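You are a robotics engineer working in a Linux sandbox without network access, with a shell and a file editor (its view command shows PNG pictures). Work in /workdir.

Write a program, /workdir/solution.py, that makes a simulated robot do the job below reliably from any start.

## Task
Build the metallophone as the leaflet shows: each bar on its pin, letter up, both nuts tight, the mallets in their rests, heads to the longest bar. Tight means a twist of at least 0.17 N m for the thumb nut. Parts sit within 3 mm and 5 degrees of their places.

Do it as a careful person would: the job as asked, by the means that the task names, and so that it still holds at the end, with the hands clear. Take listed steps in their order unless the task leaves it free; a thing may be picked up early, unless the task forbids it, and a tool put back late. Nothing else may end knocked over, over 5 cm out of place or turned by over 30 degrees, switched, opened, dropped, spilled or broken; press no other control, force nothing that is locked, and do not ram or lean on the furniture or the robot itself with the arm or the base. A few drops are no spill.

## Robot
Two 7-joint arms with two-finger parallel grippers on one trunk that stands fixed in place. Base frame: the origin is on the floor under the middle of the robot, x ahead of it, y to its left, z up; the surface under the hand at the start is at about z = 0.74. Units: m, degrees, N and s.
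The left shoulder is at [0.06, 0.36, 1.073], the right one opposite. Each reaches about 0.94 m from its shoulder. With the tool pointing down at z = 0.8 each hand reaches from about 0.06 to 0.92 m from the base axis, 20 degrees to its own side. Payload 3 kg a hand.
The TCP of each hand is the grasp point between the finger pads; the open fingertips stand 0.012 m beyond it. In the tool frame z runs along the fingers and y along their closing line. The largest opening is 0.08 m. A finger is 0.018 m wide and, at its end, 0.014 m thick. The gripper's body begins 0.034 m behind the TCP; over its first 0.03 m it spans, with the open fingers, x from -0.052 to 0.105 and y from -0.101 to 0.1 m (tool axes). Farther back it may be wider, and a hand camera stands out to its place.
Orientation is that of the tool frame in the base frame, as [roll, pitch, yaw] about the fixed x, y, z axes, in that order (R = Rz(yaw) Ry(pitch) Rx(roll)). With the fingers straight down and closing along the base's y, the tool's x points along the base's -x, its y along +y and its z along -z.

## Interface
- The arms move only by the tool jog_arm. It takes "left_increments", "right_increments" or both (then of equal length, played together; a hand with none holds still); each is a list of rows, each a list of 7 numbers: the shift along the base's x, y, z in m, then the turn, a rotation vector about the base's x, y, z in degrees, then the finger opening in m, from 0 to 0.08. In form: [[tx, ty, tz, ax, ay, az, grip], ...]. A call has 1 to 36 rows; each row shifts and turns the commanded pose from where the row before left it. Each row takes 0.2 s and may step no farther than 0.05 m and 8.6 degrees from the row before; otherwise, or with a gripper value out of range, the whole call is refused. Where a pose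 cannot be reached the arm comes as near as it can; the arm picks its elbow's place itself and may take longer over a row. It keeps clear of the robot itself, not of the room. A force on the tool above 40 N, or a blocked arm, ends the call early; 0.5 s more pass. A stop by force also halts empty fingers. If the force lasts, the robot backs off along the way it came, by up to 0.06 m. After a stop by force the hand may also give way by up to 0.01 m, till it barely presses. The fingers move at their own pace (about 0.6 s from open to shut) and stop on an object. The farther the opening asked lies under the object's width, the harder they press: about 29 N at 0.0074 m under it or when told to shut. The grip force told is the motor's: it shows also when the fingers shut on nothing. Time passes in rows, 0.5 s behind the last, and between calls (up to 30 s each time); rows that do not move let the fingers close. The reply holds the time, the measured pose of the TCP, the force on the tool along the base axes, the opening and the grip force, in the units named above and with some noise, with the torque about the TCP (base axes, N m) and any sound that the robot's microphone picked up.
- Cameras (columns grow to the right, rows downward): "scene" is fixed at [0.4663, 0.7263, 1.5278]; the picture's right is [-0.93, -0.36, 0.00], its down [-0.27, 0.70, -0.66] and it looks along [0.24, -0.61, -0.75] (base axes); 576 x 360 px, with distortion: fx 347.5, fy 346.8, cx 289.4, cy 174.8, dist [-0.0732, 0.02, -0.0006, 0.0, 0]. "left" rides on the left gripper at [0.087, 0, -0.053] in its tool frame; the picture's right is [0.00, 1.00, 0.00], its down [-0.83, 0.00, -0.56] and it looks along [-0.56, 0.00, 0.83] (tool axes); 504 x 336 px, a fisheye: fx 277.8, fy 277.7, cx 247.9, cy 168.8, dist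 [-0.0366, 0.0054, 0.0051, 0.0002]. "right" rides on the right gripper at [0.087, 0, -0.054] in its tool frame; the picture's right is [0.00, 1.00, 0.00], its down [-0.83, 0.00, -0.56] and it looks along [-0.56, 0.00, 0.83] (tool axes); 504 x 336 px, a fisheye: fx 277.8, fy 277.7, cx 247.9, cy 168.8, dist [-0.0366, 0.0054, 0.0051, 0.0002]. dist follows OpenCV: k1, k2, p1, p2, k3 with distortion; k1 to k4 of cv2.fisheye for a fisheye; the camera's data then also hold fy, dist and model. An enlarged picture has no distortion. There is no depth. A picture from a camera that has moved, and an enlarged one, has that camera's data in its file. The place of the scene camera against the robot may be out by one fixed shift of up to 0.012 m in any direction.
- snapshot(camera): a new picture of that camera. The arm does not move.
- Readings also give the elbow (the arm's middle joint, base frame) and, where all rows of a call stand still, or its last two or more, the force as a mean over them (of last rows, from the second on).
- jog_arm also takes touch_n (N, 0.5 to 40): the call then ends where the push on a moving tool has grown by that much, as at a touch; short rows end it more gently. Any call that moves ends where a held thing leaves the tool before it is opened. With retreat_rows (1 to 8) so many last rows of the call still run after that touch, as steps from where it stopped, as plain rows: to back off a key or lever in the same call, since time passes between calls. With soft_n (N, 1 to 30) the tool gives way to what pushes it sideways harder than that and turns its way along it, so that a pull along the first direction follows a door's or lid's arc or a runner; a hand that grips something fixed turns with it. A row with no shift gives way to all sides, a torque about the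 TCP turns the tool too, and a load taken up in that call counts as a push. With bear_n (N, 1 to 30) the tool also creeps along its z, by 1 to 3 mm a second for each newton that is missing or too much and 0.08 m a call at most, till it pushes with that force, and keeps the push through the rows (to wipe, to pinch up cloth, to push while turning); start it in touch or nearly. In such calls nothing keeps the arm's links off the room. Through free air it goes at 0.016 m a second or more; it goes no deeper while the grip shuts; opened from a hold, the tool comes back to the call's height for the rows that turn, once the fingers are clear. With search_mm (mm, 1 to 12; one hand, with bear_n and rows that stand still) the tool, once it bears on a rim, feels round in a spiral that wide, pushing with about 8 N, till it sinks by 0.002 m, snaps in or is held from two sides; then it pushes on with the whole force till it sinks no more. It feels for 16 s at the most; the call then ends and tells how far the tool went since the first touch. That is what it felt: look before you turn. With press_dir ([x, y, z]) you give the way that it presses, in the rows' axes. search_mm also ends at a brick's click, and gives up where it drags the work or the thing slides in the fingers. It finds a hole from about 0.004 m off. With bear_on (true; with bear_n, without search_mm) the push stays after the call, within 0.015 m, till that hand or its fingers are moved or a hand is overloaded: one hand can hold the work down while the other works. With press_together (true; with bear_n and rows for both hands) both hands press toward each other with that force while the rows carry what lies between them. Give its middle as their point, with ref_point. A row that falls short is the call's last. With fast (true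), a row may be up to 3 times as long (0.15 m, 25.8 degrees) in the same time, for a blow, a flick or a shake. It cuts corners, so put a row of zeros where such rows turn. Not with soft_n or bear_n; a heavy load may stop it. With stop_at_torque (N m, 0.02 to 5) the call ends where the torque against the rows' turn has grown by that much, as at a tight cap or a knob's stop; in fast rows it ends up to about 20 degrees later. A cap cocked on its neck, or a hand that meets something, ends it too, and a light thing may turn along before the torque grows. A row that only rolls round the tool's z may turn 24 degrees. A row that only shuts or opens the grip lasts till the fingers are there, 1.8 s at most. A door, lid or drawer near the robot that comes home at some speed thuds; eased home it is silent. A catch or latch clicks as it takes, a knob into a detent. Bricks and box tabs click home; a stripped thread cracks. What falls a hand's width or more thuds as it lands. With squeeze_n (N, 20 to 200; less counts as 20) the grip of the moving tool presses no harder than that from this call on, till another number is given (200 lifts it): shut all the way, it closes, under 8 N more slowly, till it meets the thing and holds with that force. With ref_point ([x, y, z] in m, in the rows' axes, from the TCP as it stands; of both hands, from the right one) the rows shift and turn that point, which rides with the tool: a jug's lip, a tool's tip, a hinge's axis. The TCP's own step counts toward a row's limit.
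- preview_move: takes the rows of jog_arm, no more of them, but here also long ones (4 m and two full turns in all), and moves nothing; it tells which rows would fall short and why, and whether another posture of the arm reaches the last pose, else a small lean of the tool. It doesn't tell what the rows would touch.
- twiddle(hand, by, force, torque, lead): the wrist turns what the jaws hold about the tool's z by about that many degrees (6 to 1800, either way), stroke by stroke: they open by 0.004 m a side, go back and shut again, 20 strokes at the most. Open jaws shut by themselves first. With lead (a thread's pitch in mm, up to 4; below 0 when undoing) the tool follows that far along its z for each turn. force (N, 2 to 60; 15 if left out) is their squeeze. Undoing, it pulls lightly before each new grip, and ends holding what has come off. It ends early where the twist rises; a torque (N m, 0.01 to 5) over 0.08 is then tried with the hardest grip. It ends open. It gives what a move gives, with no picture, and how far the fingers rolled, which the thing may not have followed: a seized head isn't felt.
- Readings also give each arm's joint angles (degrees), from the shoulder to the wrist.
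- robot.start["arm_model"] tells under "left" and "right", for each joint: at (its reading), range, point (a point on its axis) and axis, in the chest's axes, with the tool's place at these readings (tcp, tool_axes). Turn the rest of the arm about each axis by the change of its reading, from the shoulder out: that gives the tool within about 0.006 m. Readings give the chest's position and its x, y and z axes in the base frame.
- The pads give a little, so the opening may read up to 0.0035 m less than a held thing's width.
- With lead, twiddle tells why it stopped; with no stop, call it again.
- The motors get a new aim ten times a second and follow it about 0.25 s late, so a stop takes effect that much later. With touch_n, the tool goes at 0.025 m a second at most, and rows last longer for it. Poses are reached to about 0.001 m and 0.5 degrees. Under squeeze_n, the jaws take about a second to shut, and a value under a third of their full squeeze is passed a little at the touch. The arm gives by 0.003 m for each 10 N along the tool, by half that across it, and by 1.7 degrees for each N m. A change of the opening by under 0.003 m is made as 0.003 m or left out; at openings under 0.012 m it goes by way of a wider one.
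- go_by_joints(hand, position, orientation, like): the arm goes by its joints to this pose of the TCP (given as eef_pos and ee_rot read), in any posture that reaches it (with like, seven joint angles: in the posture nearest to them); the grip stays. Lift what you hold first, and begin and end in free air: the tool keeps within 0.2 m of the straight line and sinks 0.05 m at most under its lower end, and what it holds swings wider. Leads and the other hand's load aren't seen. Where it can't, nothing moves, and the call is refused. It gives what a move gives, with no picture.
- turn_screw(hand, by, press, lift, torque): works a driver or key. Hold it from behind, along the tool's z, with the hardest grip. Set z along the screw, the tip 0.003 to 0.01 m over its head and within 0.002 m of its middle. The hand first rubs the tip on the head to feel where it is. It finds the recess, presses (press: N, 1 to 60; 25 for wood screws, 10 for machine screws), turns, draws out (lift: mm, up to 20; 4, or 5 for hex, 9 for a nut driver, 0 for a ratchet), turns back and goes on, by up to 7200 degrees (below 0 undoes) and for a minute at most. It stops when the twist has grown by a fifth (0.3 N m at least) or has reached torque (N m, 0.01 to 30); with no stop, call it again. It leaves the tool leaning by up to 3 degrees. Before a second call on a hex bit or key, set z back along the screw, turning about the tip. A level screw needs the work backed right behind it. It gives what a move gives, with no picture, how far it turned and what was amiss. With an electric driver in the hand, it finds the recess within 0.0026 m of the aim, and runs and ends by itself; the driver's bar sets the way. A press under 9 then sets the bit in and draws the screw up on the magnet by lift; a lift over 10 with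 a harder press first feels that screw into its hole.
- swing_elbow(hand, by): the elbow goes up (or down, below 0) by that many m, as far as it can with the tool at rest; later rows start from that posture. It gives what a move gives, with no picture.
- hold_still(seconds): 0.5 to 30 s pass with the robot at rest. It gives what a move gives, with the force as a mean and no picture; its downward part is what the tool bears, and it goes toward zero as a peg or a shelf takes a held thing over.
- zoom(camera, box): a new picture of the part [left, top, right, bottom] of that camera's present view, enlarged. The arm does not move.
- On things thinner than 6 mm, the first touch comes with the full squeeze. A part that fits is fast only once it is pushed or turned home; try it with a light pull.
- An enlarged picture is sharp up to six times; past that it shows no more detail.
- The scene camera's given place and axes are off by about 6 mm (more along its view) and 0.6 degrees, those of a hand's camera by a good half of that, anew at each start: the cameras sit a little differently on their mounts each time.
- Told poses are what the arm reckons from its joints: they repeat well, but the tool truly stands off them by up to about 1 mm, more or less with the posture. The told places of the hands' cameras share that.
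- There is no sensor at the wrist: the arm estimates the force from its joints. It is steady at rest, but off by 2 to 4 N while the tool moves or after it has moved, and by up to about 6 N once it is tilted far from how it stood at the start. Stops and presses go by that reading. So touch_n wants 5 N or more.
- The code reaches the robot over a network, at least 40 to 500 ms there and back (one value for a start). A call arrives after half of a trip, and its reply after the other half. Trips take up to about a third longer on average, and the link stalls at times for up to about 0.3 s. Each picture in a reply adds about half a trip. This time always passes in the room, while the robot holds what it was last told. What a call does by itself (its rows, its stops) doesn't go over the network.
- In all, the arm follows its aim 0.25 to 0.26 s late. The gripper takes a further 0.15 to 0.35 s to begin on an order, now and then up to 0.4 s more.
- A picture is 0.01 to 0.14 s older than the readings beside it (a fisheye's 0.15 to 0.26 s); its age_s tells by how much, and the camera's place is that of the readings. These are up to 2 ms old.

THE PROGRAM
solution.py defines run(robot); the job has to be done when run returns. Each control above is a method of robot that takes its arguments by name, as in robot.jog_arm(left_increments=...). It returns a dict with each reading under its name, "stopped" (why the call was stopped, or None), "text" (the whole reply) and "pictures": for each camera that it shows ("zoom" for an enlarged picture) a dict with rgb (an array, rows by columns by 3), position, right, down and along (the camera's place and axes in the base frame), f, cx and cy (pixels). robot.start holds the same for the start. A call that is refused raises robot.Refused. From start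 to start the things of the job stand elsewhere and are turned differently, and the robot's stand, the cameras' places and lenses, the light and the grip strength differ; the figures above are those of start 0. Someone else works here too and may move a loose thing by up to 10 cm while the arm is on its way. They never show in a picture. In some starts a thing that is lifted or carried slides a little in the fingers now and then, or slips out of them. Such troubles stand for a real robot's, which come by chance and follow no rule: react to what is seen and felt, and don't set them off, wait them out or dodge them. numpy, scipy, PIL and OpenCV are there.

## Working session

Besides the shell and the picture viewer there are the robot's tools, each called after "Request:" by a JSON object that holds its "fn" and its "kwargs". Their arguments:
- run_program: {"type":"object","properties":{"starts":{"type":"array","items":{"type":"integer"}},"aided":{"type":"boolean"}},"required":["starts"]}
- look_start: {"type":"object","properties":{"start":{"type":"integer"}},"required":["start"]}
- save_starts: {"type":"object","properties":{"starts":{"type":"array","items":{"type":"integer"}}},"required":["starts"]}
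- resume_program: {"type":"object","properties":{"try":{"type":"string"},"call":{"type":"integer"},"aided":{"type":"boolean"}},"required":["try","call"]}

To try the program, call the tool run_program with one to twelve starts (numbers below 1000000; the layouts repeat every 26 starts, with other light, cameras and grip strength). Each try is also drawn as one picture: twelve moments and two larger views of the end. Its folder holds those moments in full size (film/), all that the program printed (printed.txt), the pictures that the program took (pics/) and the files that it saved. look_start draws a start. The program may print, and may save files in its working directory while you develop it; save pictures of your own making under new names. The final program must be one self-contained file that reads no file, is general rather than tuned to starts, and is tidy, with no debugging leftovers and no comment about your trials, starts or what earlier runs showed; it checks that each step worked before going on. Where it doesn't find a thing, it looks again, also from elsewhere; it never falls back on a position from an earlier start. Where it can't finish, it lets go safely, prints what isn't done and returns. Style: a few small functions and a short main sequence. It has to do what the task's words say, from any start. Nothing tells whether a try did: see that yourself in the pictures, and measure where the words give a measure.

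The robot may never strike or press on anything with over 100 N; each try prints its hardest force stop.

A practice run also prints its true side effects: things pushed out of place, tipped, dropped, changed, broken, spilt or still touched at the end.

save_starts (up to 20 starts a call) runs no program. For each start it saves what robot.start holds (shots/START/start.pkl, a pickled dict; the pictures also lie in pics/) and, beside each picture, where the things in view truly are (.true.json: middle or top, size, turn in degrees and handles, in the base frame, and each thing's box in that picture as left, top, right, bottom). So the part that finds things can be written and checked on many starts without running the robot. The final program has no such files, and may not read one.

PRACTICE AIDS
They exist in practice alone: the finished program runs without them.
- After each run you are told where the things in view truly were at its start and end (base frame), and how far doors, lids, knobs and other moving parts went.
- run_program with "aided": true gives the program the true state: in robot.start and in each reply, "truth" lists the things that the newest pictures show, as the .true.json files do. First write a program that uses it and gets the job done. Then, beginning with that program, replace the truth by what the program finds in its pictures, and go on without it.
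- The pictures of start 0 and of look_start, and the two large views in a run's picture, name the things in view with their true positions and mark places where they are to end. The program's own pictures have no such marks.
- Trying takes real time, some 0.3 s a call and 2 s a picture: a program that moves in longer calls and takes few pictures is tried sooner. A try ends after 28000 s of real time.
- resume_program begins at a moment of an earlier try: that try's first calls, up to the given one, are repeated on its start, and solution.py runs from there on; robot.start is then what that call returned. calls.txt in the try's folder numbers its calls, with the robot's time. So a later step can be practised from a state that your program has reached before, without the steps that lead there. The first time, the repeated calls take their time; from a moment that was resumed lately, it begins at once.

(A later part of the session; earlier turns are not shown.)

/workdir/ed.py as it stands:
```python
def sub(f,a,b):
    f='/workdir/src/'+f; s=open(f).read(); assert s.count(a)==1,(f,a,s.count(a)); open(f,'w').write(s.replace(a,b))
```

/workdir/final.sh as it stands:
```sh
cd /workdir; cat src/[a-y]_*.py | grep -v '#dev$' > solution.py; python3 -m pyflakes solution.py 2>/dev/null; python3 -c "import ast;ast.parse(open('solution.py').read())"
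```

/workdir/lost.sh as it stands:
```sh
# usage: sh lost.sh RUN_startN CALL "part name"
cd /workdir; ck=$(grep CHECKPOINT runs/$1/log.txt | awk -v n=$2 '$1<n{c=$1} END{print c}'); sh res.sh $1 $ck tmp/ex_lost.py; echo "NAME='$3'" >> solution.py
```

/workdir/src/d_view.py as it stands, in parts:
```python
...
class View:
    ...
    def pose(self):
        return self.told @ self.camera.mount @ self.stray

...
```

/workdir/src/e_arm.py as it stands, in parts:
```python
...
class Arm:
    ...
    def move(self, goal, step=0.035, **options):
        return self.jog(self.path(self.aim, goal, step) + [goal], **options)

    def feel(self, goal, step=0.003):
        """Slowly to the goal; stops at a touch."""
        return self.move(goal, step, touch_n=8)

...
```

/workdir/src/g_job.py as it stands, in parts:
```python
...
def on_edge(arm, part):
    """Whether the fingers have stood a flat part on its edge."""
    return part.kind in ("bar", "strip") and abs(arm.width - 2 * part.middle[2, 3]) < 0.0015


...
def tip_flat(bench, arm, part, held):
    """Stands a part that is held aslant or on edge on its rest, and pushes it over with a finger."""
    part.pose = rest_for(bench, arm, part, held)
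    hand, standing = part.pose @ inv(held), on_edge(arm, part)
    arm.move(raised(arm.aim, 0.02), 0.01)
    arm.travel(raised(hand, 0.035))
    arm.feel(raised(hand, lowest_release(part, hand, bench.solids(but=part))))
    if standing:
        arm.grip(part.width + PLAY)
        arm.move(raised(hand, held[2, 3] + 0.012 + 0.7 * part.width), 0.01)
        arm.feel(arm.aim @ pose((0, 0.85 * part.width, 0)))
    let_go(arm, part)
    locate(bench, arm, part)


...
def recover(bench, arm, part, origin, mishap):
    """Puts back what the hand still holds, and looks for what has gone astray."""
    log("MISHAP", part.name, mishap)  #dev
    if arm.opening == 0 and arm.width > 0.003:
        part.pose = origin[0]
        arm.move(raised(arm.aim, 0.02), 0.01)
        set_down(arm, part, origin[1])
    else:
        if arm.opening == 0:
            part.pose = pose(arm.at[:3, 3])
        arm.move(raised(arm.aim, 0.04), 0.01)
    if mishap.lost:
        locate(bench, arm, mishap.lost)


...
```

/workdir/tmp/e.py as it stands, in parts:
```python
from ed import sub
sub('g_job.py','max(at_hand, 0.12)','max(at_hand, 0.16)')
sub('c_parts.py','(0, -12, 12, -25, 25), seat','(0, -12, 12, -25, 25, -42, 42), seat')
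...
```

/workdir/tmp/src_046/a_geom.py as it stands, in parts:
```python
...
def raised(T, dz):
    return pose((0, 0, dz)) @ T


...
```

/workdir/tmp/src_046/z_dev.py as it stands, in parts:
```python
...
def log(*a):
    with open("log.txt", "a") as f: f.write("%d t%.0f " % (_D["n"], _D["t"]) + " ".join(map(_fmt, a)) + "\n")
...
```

View /workdir/runs/056_start3/film.png

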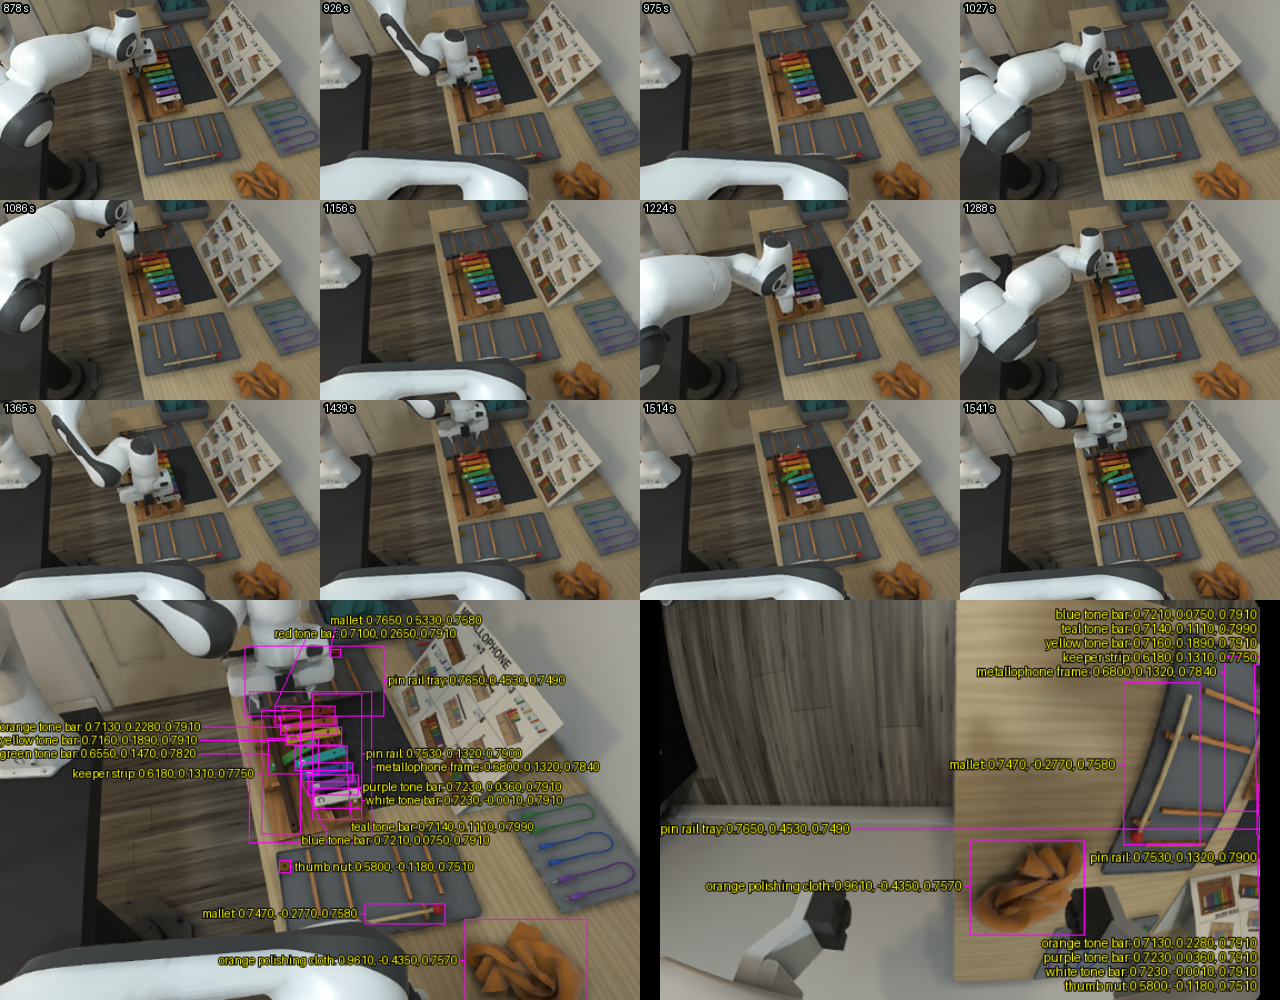

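```bash
cd /workdir && python3 - <<'EOF'
from ed import sub
sub('g_job.py','''        arm.move(raised(hand, held[2, 3] + 0.012 + 0.7 * part.width), 0.01)
        arm.feel(arm.aim @ pose((0, 0.85 * part.width, 0)))
''','''        arm.move(raised(hand, held[2, 3] + 0.012 + part.width - 0.0035), 0.01)
        arm.feel(arm.aim @ pose((0, np.copysign(0.85 * part.width, -hand[0, 1]), 0)))     # away from the bars
''')
sub('g_job.py','''    log("MISHAP", part.name, mishap)  #dev
''','''    log("MISHAP", part.name, mishap)  #dev
    print(f"Trying the {part.name} again: {mishap}.")
''')
EOF
sh lost.sh 046_start3 488 "keeper strip"
```

```text
(no output)
```

Request:
{"fn": "resume_program", "kwargs": {"try": "046_start3", "call": 488, "aided": true}}

```text
start 3: the program ran to its end; ended at 1845 s after 422 calls; force stops 0; side effects: none; picture: runs/063_start3/film.png
truly, at the start (base frame, m): metallophone frame middle [0.76, 0.135, 0.784], turned -171.0 degrees; pin rail middle [0.765, 0.488, 0.77], turned 0.0 degrees; keeper strip middle [0.751, -0.232, 0.759], turned -4.0 degrees; red tone bar middle [0.85, -0.127, 0.757], turned -94.0 degrees; orange tone bar middle [0.673, 0.435, 0.757], turned -90.0 degrees; yellow tone bar middle [0.858, 0.377, 0.757], turned -90.0 degrees; green tone bar middle [0.662, -0.173, 0.757], turned -94.0 degrees; teal tone bar middle [0.858, 0.435, 0.757], turned -90.0 degrees; blue tone bar middle [0.665, -0.115, 0.757], turned -94.0 degrees; purple tone bar middle [0.673, 0.377, 0.757], turned -90.0 degrees; white tone bar middle [0.846, -0.185, 0.757], turned -94.0 degrees; mallet middle [0.765, 0.533, 0.758], turned 180.0 degrees; mallet middle [0.747, -0.277, 0.758], turned 176.0 degrees; thumb nut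 middle [0.608, 0.531, 0.751], turned 180.0 degrees; thumb nut middle [0.58, -0.118, 0.751], turned -152.0 degrees; pin rail tray middle [0.765, 0.453, 0.749], turned -90.0 degrees
truly, at the end (base frame, m): metallophone frame middle [0.681, 0.132, 0.784], turned -90.0 degrees; pin rail middle [0.753, 0.132, 0.79], turned -90.0 degrees; keeper strip middle [0.596, 0.134, 0.781], turned 90.0 degrees; red tone bar middle [0.71, 0.265, 0.791], turned -90.0 degrees; orange tone bar middle [0.713, 0.228, 0.791], turned -91.0 degrees; yellow tone bar middle [0.716, 0.189, 0.791], turned -90.0 degrees; green tone bar middle [0.717, 0.151, 0.791], turned -90.0 degrees; teal tone bar middle [0.719, 0.112, 0.791], turned -90.0 degrees; blue tone bar middle [0.721, 0.075, 0.791], turned -90.0 degrees; purple tone bar middle [0.723, 0.036, 0.791], turned -90.0 degrees; white tone bar middle [0.724, -0.001, 0.791], turned -90.0 degrees; mallet middle [0.765, 0.533, 0.758], turned 180.0 degrees; mallet middle [0.747, -0.277, 0.758], turned 176.0 degrees; thumb nut middle [0.58, -0.118, 0.751], turned -152.0 degrees; orange polishing cloth middle [0.961, -0.435, 0.757], its own corners [[0.896, -0.373, 0.741], [0.871, -0.449, 0.746], [1.042, -0.456, 0.741], [1.006, -0.344, 0.741]], 26% lying open; pin rail tray middle [0.765, 0.453, 0.749], turned -90.0 degrees
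Trying the keeper strip again: resumed.
Trying the keeper strip again: the fingers met something.
```

```bash
cd /workdir && grep -v 'fit#\|  round' $(ls -d runs/*_start3 | tail -1)/log.txt | cut -c1-200 | head -70
```

```text
469 t0 MISHAP keeper strip resumed
476 t887 recognise keeper strip 1.2 [616.9 103.2 758.5|0.1 -0.5 89.9] err (2.9 1.2 -11.5) tilt 36
476 t887 choose keeper strip 1 left [0.0 0.0 6.0|0.0 0.0 0.0] [753.7 132.7 806.5|-0.0 -0.0 89.8] [6.9 18.3 -26.9 104.2 9.4 59.6 -23.4]
493 t943 gripped 0.0097 [-0.2 -0.3 -5.6|-0.2 -0.1 0.1] (0.2 0.2 -0.4 0.2 0.1 -0.1) (2.2 -1.1 -3.4)
536 t1043 recognise keeper strip 1.37 [601.2 133.0 779.9|-91.7 -0.1 90.0] err (1.2 -1 -1.3) tilt 90
536 t1043 choose keeper strip 0 right [0.0 0.0 6.0|0.0 0.0 180.0] [601.7 133.2 771.5|-0.0 -0.0 89.8] [-20.9 16.7 3.6 104.1 -1.1 59.3 -16.7]
553 t1090 gripped 0.0097 [0.2 5.2 8.1|-91.1 -0.1 179.7] (-0.1 -0.2 -0 0.2 -0.1 0.3) (-1.4 -0.4 1.3)
568 t1111 recognise keeper strip 0.9 [589.8 98.8 778.7|99.3 0.8 89.3] err (-0.3 -34.3 -3.1) tilt 90
568 t1111 choose keeper strip 0 right [0.0 0.0 6.0|0.0 0.0 180.0] [601.7 133.2 771.5|-0.0 -0.0 89.8] [2.9 30.4 34.8 95.7 -19.2 60.0 -46.5]
584 t1148 gripped 0.0097 [0.1 -4.6 8.0|90.2 -0.1 179.7] (-0.1 -0.4 0 0.1 -0.1 0.3) (-1 -0.3 0.9)
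599 t1169 recognise keeper strip 0.98 [590.9 98.7 777.3|89.1 0.6 89.2] err (0.9 -32.3 -3.7) tilt 90
599 t1169 choose keeper strip 0 right [0.0 0.0 6.0|0.0 0.0 180.0] [601.7 133.2 771.5|-0.0 -0.0 89.8] [2.7 30.5 35.1 95.6 -19.7 60.3 -46.0]
614 t1203 STOP jog_arm stopped in row 7 (right hand): the force on the tool changed by as much as was asked; the 
614 t1203 blocked (-0.3 -0 12.7 -0 -0.1 -0.1) (0 0.4 0.9)
614 t1203 MISHAP keeper strip the fingers met something
622 t1212 recognise keeper strip 0.92 [591.9 137.3 776.9|89.8 0.5 89.1] err (1.9 6.2 -4.1) tilt 90
622 t1212 choose keeper strip 4 right [0.0 0.0 6.0|0.0 0.0 180.0] [601.7 133.2 771.5|-0.0 -0.0 89.8] [0.0 23.6 32.8 104.7 -15.1 55.9 -50.8]
638 t1250 gripped 0.0097 [-0.1 -5.2 7.9|89.9 -0.2 -179.6] (0.1 0.2 0.1 -0 -0.1 -0.4) (-1.3 0.4 0.6)
653 t1271 recognise keeper strip 0.93 [592.4 150.0 778.1|89.5 0.5 89.4] err (1.4 19 -2.8) tilt 90
653 t1271 choose keeper strip 2 right [0.0 0.0 6.0|0.0 0.0 180.0] [601.7 133.2 771.5|-0.0 -0.0 89.8] [4.9 29.7 32.3 95.8 -17.8 59.7 -47.0]
669 t1316 gripped 0.0097 [0.1 -5.2 7.9|89.3 0.2 179.8] (-0.2 0.2 0 -0.1 0.2 0.2) (-0.9 1.8 1)
710 t1409 recognise keeper strip 1.02 [596.4 131.6 776.6|64.7 -0.9 89.8] err (5.9 -0.5 -2.3) tilt 90
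710 t1409 choose keeper strip 5 right [0.0 0.0 6.0|0.0 0.0 180.0] [601.7 133.2 771.5|-0.0 -0.0 89.8] [18.5 25.9 25.4 99.4 -12.8 57.6 48.6]
726 t1451 gripped 0.0097 [0.1 -4.8 5.8|73.1 -0.1 -179.9] (-0.1 0 0.4 0.1 -0.1 -0.1) (-2.1 0.1 -0.2)
767 t1547 recognise keeper strip 0.97 [596.0 132.5 777.4|65.2 -0.4 89.6] err (5.5 -0.5 -1.5) tilt 90
767 t1547 choose keeper strip 5 right [0.0 0.0 6.0|0.0 0.0 180.0] [601.7 133.2 771.5|-0.0 -0.0 89.8] [10.8 28.3 35.0 98.7 -18.6 58.9 52.3]
783 t1596 gripped 0.0097 [0.4 -5.3 6.4|74.5 0.0 -180.0] (-0.4 0.5 -0 -0 -0.1 -0) (-0.5 0.4 1.4)
824 t1698 recognise keeper strip 0.97 [597.2 135.0 775.6|65.0 -0.7 89.9] err (6.7 1.9 -3.3) tilt 90
824 t1698 choose keeper strip 5 right [0.0 0.0 6.0|0.0 0.0 180.0] [601.7 133.2 771.5|-0.0 -0.0 89.8] [8.8 34.3 41.8 93.1 -25.2 62.3 57.6]
840 t1739 gripped 0.0097 [0.0 -5.3 6.3|74.1 0.3 -179.9] (-0.1 0.5 0 -0.1 0.2 -0.1) (-0.4 1.4 1.5)
853 t1758 UNWIND right [-7.2 36.1 59.1 101.7 -34.9 62.6 -26.1]
857 t1771 recognise keeper strip 0.96 [584.8 137.5 769.3|3.3 0.9 89.9] err (1.1 4.6 -0.7) tilt 37
857 t1771 choose keeper strip 4 left [0.0 0.0 6.0|0.0 0.0 0.0] [753.7 132.7 806.5|-0.0 -0.0 89.8] [-7.8 16.8 -10.7 104.3 3.6 59.2 -19.9]
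874 t1821 gripped 0.0099 [-0.2 -0.0 -6.2|-3.9 -0.1 -0.2] (0.2 0 0.2 -0.1 0.1 0.2) (0.2 0.2 -3.1)
891 t1845 recognise keeper strip 0.93 [590.6 139.0 778.9|88.8 0.0 89.8] err (-0.4 5 -2) tilt 90
891 t1845 FAILED the keeper strip isn't in its place
891 t1845 END real 788
```

```bash
cd /workdir && python3 - <<'EOF'
from ed import sub
sub('g_job.py','''        arm.move(raised(hand, held[2, 3] + 0.012 + part.width - 0.0035), 0.01)
        arm.feel(arm.aim @ pose((0, np.copysign(0.85 * part.width, -hand[0, 1]), 0)))     # away from the bars
''','''        arm.move(raised(hand, held[2, 3] + 0.012 + 0.7 * part.width), 0.01)
        arm.feel(arm.aim @ pose((0, 0.85 * part.width, 0)))
''')
sub('g_job.py','''    """Whether the fingers have stood a flat part on its edge."""
    return part.kind in ("bar", "strip") and abs''','''    """Whether the fingers have stood a bar on its edge."""
    return part.kind == "bar" and abs''')
sub('g_job.py','''    """Stands a part that is held aslant or on edge on its rest, and pushes it over with a finger."""''','''    """Sets a part that is held aslant on its rest; a bar that stands on edge there is pushed over with a finger."""''')
EOF
sh final.sh; wc solution.py; awk 'length>120' solution.py; grep -n 'log(\|dbg_\|open(\|pickle\|#dev' solution.py; grep -n '#' solution.py | cut -c1-140 | grep -v '^[0-9]*:# ---'; cp solution.py tmp/final_064.py; rm -rf tmp/src_064; cp -r src tmp/src_064
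```

```text
 1462  9082 68321 solution.py
318:# log(R/G), log(B/G) and log brightness
375:        r, g, b = np.moveaxis(np.log(cv2.GaussianBlur(self.rgb, (0, 0), 0.8) + 4), 2, 0)
190:HOLE = 0.276                    # a bar's hole lies this share of its length from its middle
192:WALL_Y, WALL_SLOPE = 1.3, 0.091  # the frame's slanting front wall
293:        self.sure = 0.4 if self.kind in ("frame", "strip") else 0.5     # the least support of a true fit
318:# log(R/G), log(B/G) and log brightness
323:GLOSS = dict(brass=[(0.03, -0.75, 5.25), (0.0, -0.04, 5.7)], walnut=[(0.19, -0.13, 3.85)])    # mirroring the light
324:STRAY = spread(1, 0.1)   # how far the arm stands off its told pose
360:        centre = centre - 0.5   # it is counted from the picture's corner, not from the middle of the first pixel
533:FLIP = pose(roll=180)   # from the tool's axes to the hand's: x toward the camera, z away from the fingertips
535:REACH = 0.708           # the farthest that the wrist is sent from the shoulder
536:TRAVEL = TABLE + 0.13   # the height of the TCP on its way
537:TWIST = 0.28            # N m; what the nuts are tightened to, with room for the error of the reading
690:LOOSE = spread(8, (3, 3, 5))                    # how far a lying part may be from its guess
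691:LEVEL = spread((5, 5, 1), (0.03, 0.03, 2))      # the frame stands flat on the table
692:CLOSE = spread((1, 1, 0.1), (0.03, 0.03, 0.15))  # for the last bit of a fit
694:LETTER = 0.04                                   # the least lettering of a bar's upper face
695:LIFTS = (0, 22, 44)                             # mm; a lost part may lie on a tray, on the frame or on the bars
974:PLAY = 0.0055   # how much wider than a part the fingers come down, and open to let go
975:LONG = ("rail", "strip")    # these go over both studs
976:DROPS = dict(nut=0.0058, mallet=0.004)  # how far over its seat a nut's thread takes, and a rest's notch takes over
1018:        cost += 60 * (part.kind in ("bar", "mallet") and turn != 0)     # the camera is to see the hole, or the head
1034:            cost += 30 * abs(start[1, 1]) * (part.kind == "nut")        # along a tray there is more room than across it
1306:        if arm.move(raised(arm.aim, 0.032), 0.01) and holds(arm, frame):    # if it slips, it is set down where it is
```

Request:
{"fn": "run_program", "kwargs": {"starts": [116,117,118,119,120,121,122,123,124,125,126,127]}}

```text
start 116: the program ran to its end; ended at 1842 s after 728 calls; force stops 0; side effects: none; picture: runs/064_start116/film.png
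truly, at the start (base frame, m): metallophone frame middle [0.78, 0.125, 0.784], turned -92.0 degrees; pin rail middle [0.765, 0.488, 0.77], turned 0.0 degrees; keeper strip middle [0.775, -0.239, 0.759], turned 1.0 degrees; red tone bar middle [0.865, -0.126, 0.757], turned -89.0 degrees; orange tone bar middle [0.673, 0.435, 0.757], turned -90.0 degrees; yellow tone bar middle [0.858, 0.377, 0.757], turned -90.0 degrees; green tone bar middle [0.681, -0.187, 0.757], turned -89.0 degrees; teal tone bar middle [0.858, 0.435, 0.757], turned -90.0 degrees; blue tone bar middle [0.68, -0.129, 0.757], turned -89.0 degrees; purple tone bar middle [0.673, 0.377, 0.757], turned -90.0 degrees; white tone bar middle [0.866, -0.184, 0.757], turned -89.0 degrees; mallet middle [0.765, 0.533, 0.758], turned 180.0 degrees; mallet middle [0.775, -0.284, 0.758], turned -179.0 degrees; thumb nut middle [0.586, 0.532, 0.752], turned 166.0 degrees; thumb nut middle [0.618, -0.284, 0.751], turned -179.0 degrees; keeper tray middle [0.774, -0.204, 0.749], turned -89.0 degrees
truly, at the end (base frame, m): metallophone frame middle [0.68, 0.123, 0.784], turned -90.0 degrees; pin rail middle [0.752, 0.123, 0.79], turned 90.0 degrees; keeper strip middle [0.752, 0.122, 0.812], turned 90.0 degrees; red tone bar middle [0.711, 0.256, 0.791], turned -91.0 degrees; orange tone bar middle [0.713, 0.218, 0.791], turned -91.0 degrees; yellow tone bar middle [0.716, 0.18, 0.791], turned -91.0 degrees; green tone bar middle [0.717, 0.142, 0.791], turned -91.0 degrees; teal tone bar middle [0.719, 0.104, 0.791], turned -89.0 degrees; blue tone bar middle [0.721, 0.067, 0.791], turned -90.0 degrees; purple tone bar middle [0.723, 0.029, 0.791], turned -90.0 degrees; white tone bar middle [0.724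, -0.01, 0.791], turned -89.0 degrees; mallet middle [0.616, 0.123, 0.768], turned -90.0 degrees; mallet middle [0.586, 0.122, 0.768], turned -90.0 degrees; thumb nut middle [0.752, 0.293, 0.823], turned 135.0 degrees; thumb nut middle [0.752, -0.047, 0.823], turned 160.0 degrees; pin rail tray middle [0.765, 0.453, 0.749], turned -90.0 degrees
Trying the pin rail again: the hand didn't get there.
The metallophone is built.

start 117: the program ran to its end; ended at 1615 s after 678 calls; force stops 0; side effects: none; picture: runs/064_start117/film.png
truly, at the start (base frame, m): metallophone frame middle [0.753, -0.022, 0.784], turned -87.0 degrees; pin rail middle [0.851, 0.326, 0.77], turned -1.0 degrees; keeper strip middle [0.771, -0.38, 0.759], turned -1.0 degrees; red tone bar middle [0.865, -0.271, 0.757], turned -91.0 degrees; orange tone bar middle [0.673, 0.285, 0.757], turned -90.0 degrees; yellow tone bar middle [0.858, 0.227, 0.757], turned -90.0 degrees; green tone bar middle [0.679, -0.326, 0.757], turned -91.0 degrees; teal tone bar middle [0.858, 0.285, 0.757], turned -90.0 degrees; blue tone bar middle [0.68, -0.268, 0.757], turned -91.0 degrees; purple tone bar middle [0.673, 0.227, 0.757], turned -90.0 degrees; white tone bar middle [0.864, -0.329, 0.757], turned -91.0 degrees; mallet middle [0.765, 0.384, 0.758], turned 180.0 degrees; mallet middle [0.77, -0.426, 0.758], turned 179.0 degrees; thumb nut middle [0.605, 0.339, 0.751], turned 98.0 degrees; thumb nut middle [0.613, -0.421, 0.751], turned 179.0 degrees
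truly, at the end (base frame, m): metallophone frame middle [0.679, -0.021, 0.784], turned -90.0 degrees; pin rail middle [0.751, -0.021, 0.79], turned -90.0 degrees; keeper strip middle [0.751, -0.022, 0.812], turned 90.0 degrees; red tone bar middle [0.709, 0.111, 0.791], turned -90.0 degrees; orange tone bar middle [0.712, 0.074, 0.791], turned -90.0 degrees; yellow tone bar middle [0.714, 0.035, 0.791], turned -89.0 degrees; green tone bar middle [0.716, -0.003, 0.791], turned -90.0 degrees; teal tone bar middle [0.716, -0.04, 0.791], turned -90.0 degrees; blue tone bar middle [0.72, -0.078, 0.791], turned -90.0 degrees; purple tone bar middle [0.721, -0.116, 0.791], turned -90.0 degrees; white tone bar middle [0.723, -0.155, 0.791], turned -90.0 degrees; mallet middle [0.614, -0.021, 0.768], turned -90.0 degrees; mallet middle [0.585, -0.022, 0.768], turned -90.0 degrees; thumb nut middle [0.75, 0.149, 0.823], turned 69.0 degrees; thumb nut middle [0.751, -0.191, 0.823], turned 150.0 degrees; keeper tray middle [0.771, -0.345, 0.749], turned -91.0 degrees
The metallophone is built.

start 118: the program ran to its end; ended at 1608 s after 697 calls; force stops 0; side effects: none; picture: runs/064_start118/film.png
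truly, at the start (base frame, m): metallophone frame middle [0.781, 0.071, 0.784], turned -91.0 degrees; pin rail middle [0.765, 0.438, 0.77], turned 0.0 degrees; keeper strip middle [0.749, -0.284, 0.759], turned -1.0 degrees; red tone bar middle [0.842, -0.173, 0.757], turned -91.0 degrees; orange tone bar middle [0.673, 0.385, 0.757], turned -90.0 degrees; yellow tone bar middle [0.858, 0.327, 0.757], turned -90.0 degrees; green tone bar middle [0.657, -0.23, 0.757], turned -91.0 degrees; teal tone bar middle [0.858, 0.385, 0.757], turned -90.0 degrees; blue tone bar middle [0.657, -0.172, 0.757], turned -91.0 degrees; purple tone bar middle [0.673, 0.327, 0.757], turned -90.0 degrees; white tone bar middle [0.842, -0.231, 0.757], turned -91.0 degrees; mallet middle [0.765, 0.483, 0.758], turned 180.0 degrees; mallet middle [0.748, -0.329, 0.758], turned 179.0 degrees; thumb nut middle [0.608, 0.481, 0.751], turned 180.0 degrees; thumb nut middle [0.591, -0.325, 0.751], turned 179.0 degrees; keeper tray middle [0.749, -0.249, 0.749], turned -91.0 degrees
truly, at the end (base frame, m): metallophone frame middle [0.679, 0.077, 0.784], turned -89.0 degrees; pin rail middle [0.751, 0.078, 0.79], turned -89.0 degrees; keeper strip middle [0.751, 0.078, 0.812], turned 91.0 degrees; red tone bar middle [0.709, 0.211, 0.791], turned -90.0 degrees; orange tone bar middle [0.711, 0.171, 0.791], turned -89.0 degrees; yellow tone bar middle [0.714, 0.134, 0.791], turned -89.0 degrees; green tone bar middle [0.715, 0.098, 0.791], turned -90.0 degrees; teal tone bar middle [0.718, 0.058, 0.791], turned -89.0 degrees; blue tone bar middle [0.72, 0.021, 0.791], turned -90.0 degrees; purple tone bar middle [0.722, -0.017, 0.791], turned -89.0 degrees; white tone bar middle [0.723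, -0.055, 0.791], turned -89.0 degrees; mallet middle [0.615, 0.076, 0.768], turned -89.0 degrees; mallet middle [0.585, 0.076, 0.768], turned -89.0 degrees; thumb nut middle [0.749, 0.248, 0.823], turned 150.0 degrees; thumb nut middle [0.753, -0.092, 0.823], turned 149.0 degrees; pin rail tray middle [0.765, 0.403, 0.749], turned -90.0 degrees
The metallophone is built.

start 119: the program ran to its end; ended at 1813 s after 721 calls; force stops 0; side effects: none; picture: runs/064_start119/film.png
truly, at the start (base frame, m): metallophone frame middle [0.757, 0.133, 0.784], turned -85.0 degrees; pin rail middle [0.765, 0.488, 0.77], turned 0.0 degrees; keeper strip middle [0.754, -0.23, 0.759], turned -4.0 degrees; red tone bar middle [0.853, -0.125, 0.757], turned -94.0 degrees; orange tone bar middle [0.673, 0.435, 0.757], turned -90.0 degrees; yellow tone bar middle [0.858, 0.377, 0.757], turned -90.0 degrees; green tone bar middle [0.665, -0.171, 0.757], turned -94.0 degrees; teal tone bar middle [0.858, 0.435, 0.757], turned -90.0 degrees; blue tone bar middle [0.668, -0.114, 0.757], turned -94.0 degrees; purple tone bar middle [0.673, 0.377, 0.757], turned -90.0 degrees; white tone bar middle [0.85, -0.183, 0.757], turned -94.0 degrees; mallet middle [0.765, 0.533, 0.758], turned 180.0 degrees; mallet middle [0.751, -0.276, 0.758], turned 176.0 degrees; thumb nut middle [0.608, 0.531, 0.751], turned 180.0 degrees; thumb nut middle [0.595, -0.263, 0.751], turned 176.0 degrees; keeper tray middle [0.756, -0.195, 0.749], turned -94.0 degrees
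truly, at the end (base frame, m): metallophone frame middle [0.68, 0.132, 0.784], turned -90.0 degrees; pin rail middle [0.753, 0.131, 0.79], turned -90.0 degrees; keeper strip middle [0.752, 0.132, 0.812], turned 90.0 degrees; red tone bar middle [0.711, 0.265, 0.791], turned -91.0 degrees; orange tone bar middle [0.714, 0.227, 0.791], turned -90.0 degrees; yellow tone bar middle [0.716, 0.19, 0.791], turned -90.0 degrees; green tone bar middle [0.717, 0.151, 0.791], turned -89.0 degrees; teal tone bar middle [0.719, 0.112, 0.791], turned -90.0 degrees; blue tone bar middle [0.721, 0.074, 0.791], turned -91.0 degrees; purple tone bar middle [0.723, 0.037, 0.791], turned -90.0 degrees; white tone bar middle [0.724, -0.001, 0.791], turned -90.0 degrees; mallet middle [0.616, 0.131, 0.768], turned -90.0 degrees; mallet middle [0.587, 0.131, 0.768], turned -90.0 degrees; thumb nut middle [0.752, 0.302, 0.823], turned 159.0 degrees; thumb nut middle [0.753, -0.038, 0.823], turned 142.0 degrees; pin rail tray middle [0.765, 0.453, 0.749], turned -90.0 degrees
Trying the red bar again: the hand didn't get there.
The metallophone is built.

start 120: the program ran to its end; ended at 1005 s after 510 calls; force stops 0; side effects: none; picture: runs/064_start120/film.png
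truly, at the start (base frame, m): metallophone frame middle [0.743, 0.086, 0.784], turned 180.0 degrees; pin rail middle [0.765, 0.488, 0.77], turned 0.0 degrees; keeper strip middle [0.764, -0.22, 0.759], turned 1.0 degrees; red tone bar middle [0.854, -0.107, 0.757], turned -89.0 degrees; orange tone bar middle [0.673, 0.435, 0.757], turned -90.0 degrees; yellow tone bar middle [0.858, 0.377, 0.757], turned -90.0 degrees; green tone bar middle [0.67, -0.169, 0.757], turned -89.0 degrees; teal tone bar middle [0.858, 0.435, 0.757], turned -90.0 degrees; blue tone bar middle [0.669, -0.111, 0.757], turned -89.0 degrees; purple tone bar middle [0.673, 0.377, 0.757], turned -90.0 degrees; white tone bar middle [0.855, -0.165, 0.757], turned -89.0 degrees; mallet middle [0.765, 0.534, 0.758], turned 180.0 degrees; mallet middle [0.765, -0.266, 0.758], turned -179.0 degrees; thumb nut middle [0.574, 0.528, 0.753], turned 180.0 degrees; thumb nut middle [0.583, -0.117, 0.752], turned 52.0 degrees; keeper tray middle [0.763, -0.185, 0.749], turned -89.0 degrees
truly, at the end (base frame, m): metallophone frame middle [0.68, 0.136, 0.784], turned -90.0 degrees; pin rail middle [0.753, 0.136, 0.79], turned -90.0 degrees; keeper strip middle [0.753, 0.136, 0.812], turned 90.0 degrees; red tone bar middle [0.712, 0.27, 0.791], turned -91.0 degrees; orange tone bar middle [0.713, 0.231, 0.791], turned -90.0 degrees; yellow tone bar middle [0.716, 0.194, 0.791], turned -90.0 degrees; green tone bar middle [0.717, 0.157, 0.791], turned -90.0 degrees; teal tone bar middle [0.719, 0.117, 0.791], turned -91.0 degrees; blue tone bar middle [0.721, 0.079, 0.791], turned -90.0 degrees; purple tone bar middle [0.723, 0.042, 0.791], turned -90.0 degrees; white tone bar middle [0.724,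 0.003, 0.791], turned -89.0 degrees; mallet middle [0.765, 0.535, 0.758], turned -180.0 degrees; mallet middle [0.766, -0.268, 0.758], turned -179.0 degrees; thumb nut middle [0.574, 0.528, 0.754], turned -180.0 degrees; thumb nut middle [0.584, -0.121, 0.752], turned 52.0 degrees; pin rail tray middle [0.765, 0.454, 0.749], turned -90.0 degrees
Not done: a thumb nut is stuck fast to its tray. Not in place: thumb nut, thumb nut, mallet, mallet.

start 121: the program ran to its end; ended at 1997 s after 726 calls; force stops 0; side effects: none; picture: runs/064_start121/film.png
truly, at the start (base frame, m): metallophone frame middle [0.771, 0.22, 0.784], turned 3.0 degrees; pin rail middle [0.765, 0.538, 0.77], turned 0.0 degrees; keeper strip middle [0.773, -0.178, 0.759], turned 0.0 degrees; red tone bar middle [0.867, -0.068, 0.757], turned -90.0 degrees; orange tone bar middle [0.673, 0.485, 0.757], turned -90.0 degrees; yellow tone bar middle [0.858, 0.427, 0.757], turned -90.0 degrees; green tone bar middle [0.681, -0.124, 0.757], turned -90.0 degrees; teal tone bar middle [0.858, 0.485, 0.757], turned -90.0 degrees; blue tone bar middle [0.681, -0.066, 0.757], turned -90.0 degrees; purple tone bar middle [0.673, 0.427, 0.757], turned -90.0 degrees; white tone bar middle [0.866, -0.126, 0.757], turned -90.0 degrees; mallet middle [0.765, 0.583, 0.758], turned 180.0 degrees; mallet middle [0.773, -0.224, 0.758], turned 180.0 degrees; thumb nut middle [0.608, 0.581, 0.751], turned 180.0 degrees; thumb nut middle [0.616, -0.22, 0.751], turned 180.0 degrees; keeper tray middle [0.774, -0.143, 0.749], turned -90.0 degrees
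truly, at the end (base frame, m): metallophone frame middle [0.678, 0.18, 0.784], turned -90.0 degrees; pin rail middle [0.751, 0.179, 0.79], turned -90.0 degrees; keeper strip middle [0.751, 0.18, 0.812], turned 90.0 degrees; red tone bar middle [0.71, 0.312, 0.791], turned -90.0 degrees; orange tone bar middle [0.712, 0.274, 0.791], turned -90.0 degrees; yellow tone bar middle [0.714, 0.237, 0.791], turned -90.0 degrees; green tone bar middle [0.715, 0.199, 0.791], turned -90.0 degrees; teal tone bar middle [0.717, 0.16, 0.791], turned -90.0 degrees; blue tone bar middle [0.719, 0.122, 0.791], turned -90.0 degrees; purple tone bar middle [0.72, 0.084, 0.791], turned -90.0 degrees; white tone bar middle [0.721, 0.046, 0.791], turned -90.0 degrees; mallet middle [0.614, 0.181, 0.768], turned -90.0 degrees; mallet middle [0.584, 0.18, 0.768], turned -90.0 degrees; thumb nut middle [0.75, 0.35, 0.823], turned 151.0 degrees; thumb nut middle [0.75, 0.01, 0.823], turned 149.0 degrees; pin rail tray middle [0.765, 0.503, 0.749], turned -90.0 degrees
Trying the teal bar again: the hand didn't get there.
The metallophone is built.

start 122: the program ran to its end; ended at 1755 s after 734 calls; force stops 1, the hardest at 40 N; side effects: none; picture: runs/064_start122/film.png
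truly, at the start (base frame, m): metallophone frame middle [0.794, 0.133, 0.784], turned -94.0 degrees; pin rail middle [0.765, 0.488, 0.77], turned 0.0 degrees; keeper strip middle [0.764, -0.224, 0.759], turned -1.0 degrees; red tone bar middle [0.858, -0.115, 0.757], turned -91.0 degrees; orange tone bar middle [0.673, 0.435, 0.757], turned -90.0 degrees; yellow tone bar middle [0.858, 0.377, 0.757], turned -90.0 degrees; green tone bar middle [0.672, -0.17, 0.757], turned -91.0 degrees; teal tone bar middle [0.858, 0.435, 0.757], turned -90.0 degrees; blue tone bar middle [0.673, -0.112, 0.757], turned -91.0 degrees; purple tone bar middle [0.673, 0.377, 0.757], turned -90.0 degrees; white tone bar middle [0.857, -0.173, 0.757], turned -91.0 degrees; mallet middle [0.765, 0.533, 0.758], turned 180.0 degrees; mallet middle [0.763, -0.27, 0.758], turned 179.0 degrees; thumb nut middle [0.608, 0.531, 0.751], turned 180.0 degrees; thumb nut middle [0.587, -0.274, 0.751], turned 113.0 degrees; keeper tray middle [0.764, -0.189, 0.749], turned -91.0 degrees
truly, at the end (base frame, m): metallophone frame middle [0.679, 0.132, 0.784], turned -90.0 degrees; pin rail middle [0.752, 0.132, 0.79], turned -90.0 degrees; keeper strip middle [0.751, 0.132, 0.812], turned 90.0 degrees; red tone bar middle [0.709, 0.265, 0.791], turned -91.0 degrees; orange tone bar middle [0.712, 0.226, 0.791], turned -90.0 degrees; yellow tone bar middle [0.715, 0.19, 0.791], turned -90.0 degrees; green tone bar middle [0.715, 0.152, 0.791], turned -90.0 degrees; teal tone bar middle [0.719, 0.114, 0.791], turned -90.0 degrees; blue tone bar middle [0.72, 0.076, 0.791], turned -90.0 degrees; purple tone bar middle [0.722, 0.037, 0.791], turned -90.0 degrees; white tone bar middle [0.724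, -0.001, 0.791], turned -89.0 degrees; mallet middle [0.615, 0.131, 0.768], turned -90.0 degrees; mallet middle [0.585, 0.131, 0.768], turned -90.0 degrees; thumb nut middle [0.751, 0.302, 0.823], turned 149.0 degrees; thumb nut middle [0.752, -0.038, 0.823], turned 83.0 degrees; pin rail tray middle [0.765, 0.453, 0.749], turned -90.0 degrees
Trying the red bar again: the hand didn't get there.
The metallophone is built.

start 123: the program ran to its end; ended at 1640 s after 690 calls; force stops 0; side effects: none; picture: runs/064_start123/film.png
truly, at the start (base frame, m): metallophone frame middle [0.736, 0.079, 0.784], turned -84.0 degrees; pin rail middle [0.765, 0.438, 0.77], turned 0.0 degrees; keeper strip middle [0.754, -0.287, 0.759], turned 1.0 degrees; red tone bar middle [0.845, -0.174, 0.757], turned -89.0 degrees; orange tone bar middle [0.673, 0.385, 0.757], turned -90.0 degrees; yellow tone bar middle [0.858, 0.327, 0.757], turned -90.0 degrees; green tone bar middle [0.66, -0.235, 0.757], turned -89.0 degrees; teal tone bar middle [0.858, 0.385, 0.757], turned -90.0 degrees; blue tone bar middle [0.659, -0.177, 0.757], turned -89.0 degrees; purple tone bar middle [0.673, 0.327, 0.757], turned -90.0 degrees; white tone bar middle [0.845, -0.232, 0.757], turned -89.0 degrees; mallet middle [0.765, 0.483, 0.758], turned 180.0 degrees; mallet middle [0.754, -0.332, 0.758], turned -179.0 degrees; thumb nut middle [0.608, 0.481, 0.751], turned 180.0 degrees; thumb nut middle [0.597, -0.332, 0.751], turned -179.0 degrees; pin rail tray middle [0.765, 0.403, 0.749], turned -90.0 degrees
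truly, at the end (base frame, m): metallophone frame middle [0.679, 0.077, 0.784], turned -90.0 degrees; pin rail middle [0.751, 0.077, 0.79], turned -90.0 degrees; keeper strip middle [0.75, 0.077, 0.812], turned 90.0 degrees; red tone bar middle [0.709, 0.211, 0.791], turned -89.0 degrees; orange tone bar middle [0.71, 0.172, 0.791], turned -90.0 degrees; yellow tone bar middle [0.713, 0.134, 0.791], turned -90.0 degrees; green tone bar middle [0.715, 0.096, 0.791], turned -90.0 degrees; teal tone bar middle [0.717, 0.058, 0.791], turned -90.0 degrees; blue tone bar middle [0.719, 0.02, 0.791], turned -89.0 degrees; purple tone bar middle [0.721, -0.018, 0.791], turned -89.0 degrees; white tone bar middle [0.723, -0.056, 0.791], turned -89.0 degrees; mallet middle [0.615, 0.077, 0.768], turned -89.0 degrees; mallet middle [0.585, 0.077, 0.768], turned -89.0 degrees; thumb nut middle [0.75, 0.247, 0.823], turned 151.0 degrees; thumb nut middle [0.752, -0.093, 0.823], turned 151.0 degrees; pin rail tray middle [0.765, 0.403, 0.749], turned -90.0 degrees
The metallophone is built.

start 124: the program ran to its end; ended at 1690 s after 680 calls; force stops 0; side effects: none; picture: runs/064_start124/film.png
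truly, at the start (base frame, m): metallophone frame middle [0.804, 0.082, 0.784], turned -91.0 degrees; pin rail middle [0.765, 0.438, 0.77], turned 0.0 degrees; keeper strip middle [0.763, -0.274, 0.759], turned 2.0 degrees; red tone bar middle [0.852, -0.16, 0.757], turned -88.0 degrees; orange tone bar middle [0.673, 0.385, 0.757], turned -90.0 degrees; yellow tone bar middle [0.858, 0.327, 0.757], turned -90.0 degrees; green tone bar middle [0.669, -0.224, 0.757], turned -88.0 degrees; teal tone bar middle [0.858, 0.385, 0.757], turned -90.0 degrees; blue tone bar middle [0.667, -0.166, 0.757], turned -88.0 degrees; purple tone bar middle [0.673, 0.327, 0.757], turned -90.0 degrees; white tone bar middle [0.854, -0.218, 0.757], turned -88.0 degrees; mallet middle [0.765, 0.483, 0.758], turned 180.0 degrees; mallet middle [0.765, -0.319, 0.758], turned -178.0 degrees; thumb nut middle [0.608, 0.481, 0.751], turned 180.0 degrees; thumb nut middle [0.608, -0.322, 0.751], turned -178.0 degrees; pin rail tray middle [0.765, 0.403, 0.749], turned -90.0 degrees
truly, at the end (base frame, m): metallophone frame middle [0.679, 0.086, 0.784], turned -90.0 degrees; pin rail middle [0.751, 0.086, 0.79], turned -90.0 degrees; keeper strip middle [0.751, 0.085, 0.812], turned 90.0 degrees; red tone bar middle [0.709, 0.219, 0.791], turned -90.0 degrees; orange tone bar middle [0.712, 0.18, 0.791], turned -90.0 degrees; yellow tone bar middle [0.714, 0.142, 0.791], turned -90.0 degrees; green tone bar middle [0.716, 0.106, 0.791], turned -91.0 degrees; teal tone bar middle [0.717, 0.067, 0.791], turned -90.0 degrees; blue tone bar middle [0.72, 0.029, 0.791], turned -91.0 degrees; purple tone bar middle [0.721, -0.01, 0.791], turned -90.0 degrees; white tone bar middle [0.722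, -0.048, 0.791], turned -90.0 degrees; mallet middle [0.615, 0.085, 0.768], turned -90.0 degrees; mallet middle [0.585, 0.085, 0.768], turned -89.0 degrees; thumb nut middle [0.751, 0.256, 0.823], turned 153.0 degrees; thumb nut middle [0.752, -0.084, 0.823], turned 153.0 degrees; pin rail tray middle [0.765, 0.403, 0.749], turned -90.0 degrees
The metallophone is built.

start 125: the program ran to its end; ended at 1801 s after 713 calls; force stops 0; side effects: none; picture: runs/064_start125/film.png
truly, at the start (base frame, m): metallophone frame middle [0.805, 0.084, 0.784], turned -90.0 degrees; pin rail middle [0.765, 0.438, 0.77], turned 0.0 degrees; keeper strip middle [0.773, -0.272, 0.759], turned 2.0 degrees; red tone bar middle [0.861, -0.158, 0.757], turned -88.0 degrees; orange tone bar middle [0.673, 0.385, 0.757], turned -90.0 degrees; yellow tone bar middle [0.858, 0.327, 0.757], turned -90.0 degrees; green tone bar middle [0.678, -0.223, 0.757], turned -88.0 degrees; teal tone bar middle [0.858, 0.385, 0.757], turned -90.0 degrees; blue tone bar middle [0.676, -0.165, 0.757], turned -88.0 degrees; purple tone bar middle [0.673, 0.327, 0.757], turned -90.0 degrees; white tone bar middle [0.863, -0.216, 0.757], turned -88.0 degrees; mallet middle [0.765, 0.483, 0.758], turned 180.0 degrees; mallet middle [0.775, -0.318, 0.758], turned -178.0 degrees; thumb nut middle [0.608, 0.481, 0.751], turned 180.0 degrees; thumb nut middle [0.618, -0.322, 0.751], turned -178.0 degrees; keeper tray middle [0.771, -0.237, 0.749], turned -88.0 degrees
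truly, at the end (base frame, m): metallophone frame middle [0.68, 0.086, 0.784], turned -90.0 degrees; pin rail middle [0.752, 0.085, 0.79], turned -90.0 degrees; keeper strip middle [0.752, 0.085, 0.812], turned 90.0 degrees; red tone bar middle [0.711, 0.218, 0.791], turned -90.0 degrees; orange tone bar middle [0.714, 0.179, 0.791], turned -90.0 degrees; yellow tone bar middle [0.716, 0.142, 0.791], turned -90.0 degrees; green tone bar middle [0.716, 0.104, 0.791], turned -90.0 degrees; teal tone bar middle [0.718, 0.066, 0.791], turned -90.0 degrees; blue tone bar middle [0.72, 0.029, 0.791], turned -91.0 degrees; purple tone bar middle [0.721, -0.009, 0.791], turned -90.0 degrees; white tone bar middle [0.722, -0.048, 0.791], turned -90.0 degrees; mallet middle [0.615, 0.086, 0.768], turned -90.0 degrees; mallet middle [0.586, 0.086, 0.768], turned -90.0 degrees; thumb nut middle [0.752, 0.255, 0.823], turned 148.0 degrees; thumb nut middle [0.751, -0.085, 0.823], turned 151.0 degrees; pin rail tray middle [0.765, 0.403, 0.749], turned -90.0 degrees
Trying the red bar again: the hand didn't get there.
The metallophone is built.

start 126: the program ran to its end; ended at 1814 s after 736 calls; force stops 0; side effects: none; picture: runs/064_start126/film.png
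truly, at the start (base frame, m): metallophone frame middle [0.767, 0.074, 0.784], turned -86.0 degrees; pin rail middle [0.765, 0.438, 0.77], turned 0.0 degrees; keeper strip middle [0.755, -0.286, 0.759], turned 1.0 degrees; red tone bar middle [0.846, -0.174, 0.757], turned -89.0 degrees; orange tone bar middle [0.673, 0.385, 0.757], turned -90.0 degrees; yellow tone bar middle [0.858, 0.327, 0.757], turned -90.0 degrees; green tone bar middle [0.662, -0.233, 0.757], turned -89.0 degrees; teal tone bar middle [0.858, 0.385, 0.757], turned -90.0 degrees; blue tone bar middle [0.661, -0.175, 0.757], turned -89.0 degrees; purple tone bar middle [0.673, 0.327, 0.757], turned -90.0 degrees; white tone bar middle [0.847, -0.232, 0.757], turned -89.0 degrees; mallet middle [0.765, 0.483, 0.758], turned 180.0 degrees; mallet middle [0.755, -0.331, 0.758], turned -179.0 degrees; thumb nut middle [0.608, 0.481, 0.751], turned 180.0 degrees; thumb nut middle [0.598, -0.33, 0.751], turned -179.0 degrees; keeper tray middle [0.754, -0.251, 0.749], turned -89.0 degrees
truly, at the end (base frame, m): metallophone frame middle [0.679, 0.076, 0.784], turned -90.0 degrees; pin rail middle [0.751, 0.076, 0.79], turned -90.0 degrees; keeper strip middle [0.75, 0.075, 0.812], turned 90.0 degrees; red tone bar middle [0.71, 0.21, 0.791], turned -90.0 degrees; orange tone bar middle [0.712, 0.171, 0.791], turned -90.0 degrees; yellow tone bar middle [0.715, 0.133, 0.791], turned -90.0 degrees; green tone bar middle [0.716, 0.097, 0.791], turned -91.0 degrees; teal tone bar middle [0.718, 0.057, 0.791], turned -90.0 degrees; blue tone bar middle [0.72, 0.019, 0.791], turned -90.0 degrees; purple tone bar middle [0.722, -0.019, 0.791], turned -90.0 degrees; white tone bar middle [0.723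, -0.057, 0.791], turned -90.0 degrees; mallet middle [0.614, 0.076, 0.768], turned -90.0 degrees; mallet middle [0.584, 0.076, 0.768], turned -90.0 degrees; thumb nut middle [0.75, 0.246, 0.823], turned 150.0 degrees; thumb nut middle [0.751, -0.094, 0.823], turned 148.0 degrees; pin rail tray middle [0.765, 0.403, 0.749], turned -90.0 degrees
Trying the teal bar again: it won't go onto its seat.
The metallophone is built.

start 127: the program ran to its end; ended at 1579 s after 640 calls; force stops 0; side effects: none; picture: runs/064_start127/film.png
truly, at the start (base frame, m): metallophone frame middle [0.766, 0.012, 0.784], turned -8.0 degrees; pin rail middle [0.765, 0.388, 0.77], turned 0.0 degrees; keeper strip middle [0.753, -0.329, 0.759], turned -6.0 degrees; red tone bar middle [0.856, -0.228, 0.757], turned -96.0 degrees; orange tone bar middle [0.672, 0.335, 0.757], turned -90.0 degrees; yellow tone bar middle [0.857, 0.277, 0.757], turned -90.0 degrees; green tone bar middle [0.666, -0.267, 0.757], turned -96.0 degrees; teal tone bar middle [0.857, 0.335, 0.757], turned -90.0 degrees; blue tone bar middle [0.672, -0.21, 0.757], turned -96.0 degrees; purple tone bar middle [0.672, 0.277, 0.757], turned -90.0 degrees; white tone bar middle [0.85, -0.286, 0.757], turned -96.0 degrees; mallet middle [0.765, 0.434, 0.758], turned 180.0 degrees; mallet middle [0.748, -0.375, 0.758], turned 174.0 degrees; thumb nut middle [0.608, 0.431, 0.751], turned -180.0 degrees; thumb nut middle [0.592, -0.356, 0.751], turned 174.0 degrees; keeper tray middle [0.756, -0.294, 0.749], turned -96.0 degrees
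truly, at the end (base frame, m): metallophone frame middle [0.679, 0.034, 0.784], turned -90.0 degrees; pin rail middle [0.752, 0.034, 0.79], turned 90.0 degrees; keeper strip middle [0.752, 0.034, 0.812], turned 90.0 degrees; red tone bar middle [0.711, 0.167, 0.791], turned -91.0 degrees; orange tone bar middle [0.713, 0.13, 0.791], turned -90.0 degrees; yellow tone bar middle [0.715, 0.091, 0.791], turned -89.0 degrees; green tone bar middle [0.716, 0.054, 0.791], turned -90.0 degrees; teal tone bar middle [0.718, 0.016, 0.791], turned -91.0 degrees; blue tone bar middle [0.721, -0.022, 0.791], turned -90.0 degrees; purple tone bar middle [0.723, -0.06, 0.791], turned -90.0 degrees; white tone bar middle [0.724, -0.098, 0.791], turned -90.0 degrees; mallet middle [0.615, 0.033, 0.768], turned -90.0 degrees; mallet middle [0.585, 0.034, 0.768], turned -90.0 degrees; thumb nut middle [0.751, 0.204, 0.823], turned 150.0 degrees; thumb nut middle [0.752, -0.136, 0.823], turned 85.0 degrees; pin rail tray middle [0.765, 0.353, 0.749], turned -90.0 degrees
The metallophone is built.
```

```bash
cd /workdir && head -5 runs/064_start122/calls.txt; for s in 116 119 121 122 125 126; do echo "== $s"; grep -n -i 'left the tool\|limit\|reach\|blocked\|refus' runs/064_start$s/calls.txt | cut -c1-300 | head; done; ls runs/064_start122 runs/064_start122/film
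```

```text
1 3.8 s jog_arm
2 4.6 s jog_arm
3 7.1 s jog_arm
4 7.3 s snapshot
5 10.1 s jog_arm
== 116
== 119
== 121
== 122
== 125
== 126
runs/064_start122:
calls.txt
film
film.png
pics
printed.txt
solution.py

runs/064_start122/film:
00_0s.png
01_53s.png
02_96s.png
03_174s.png
04_251s.png
05_352s.png
06_548s.png
07_764s.png
08_1011s.png
09_1260s.png
10_1510s.png
11_1755s.png
```

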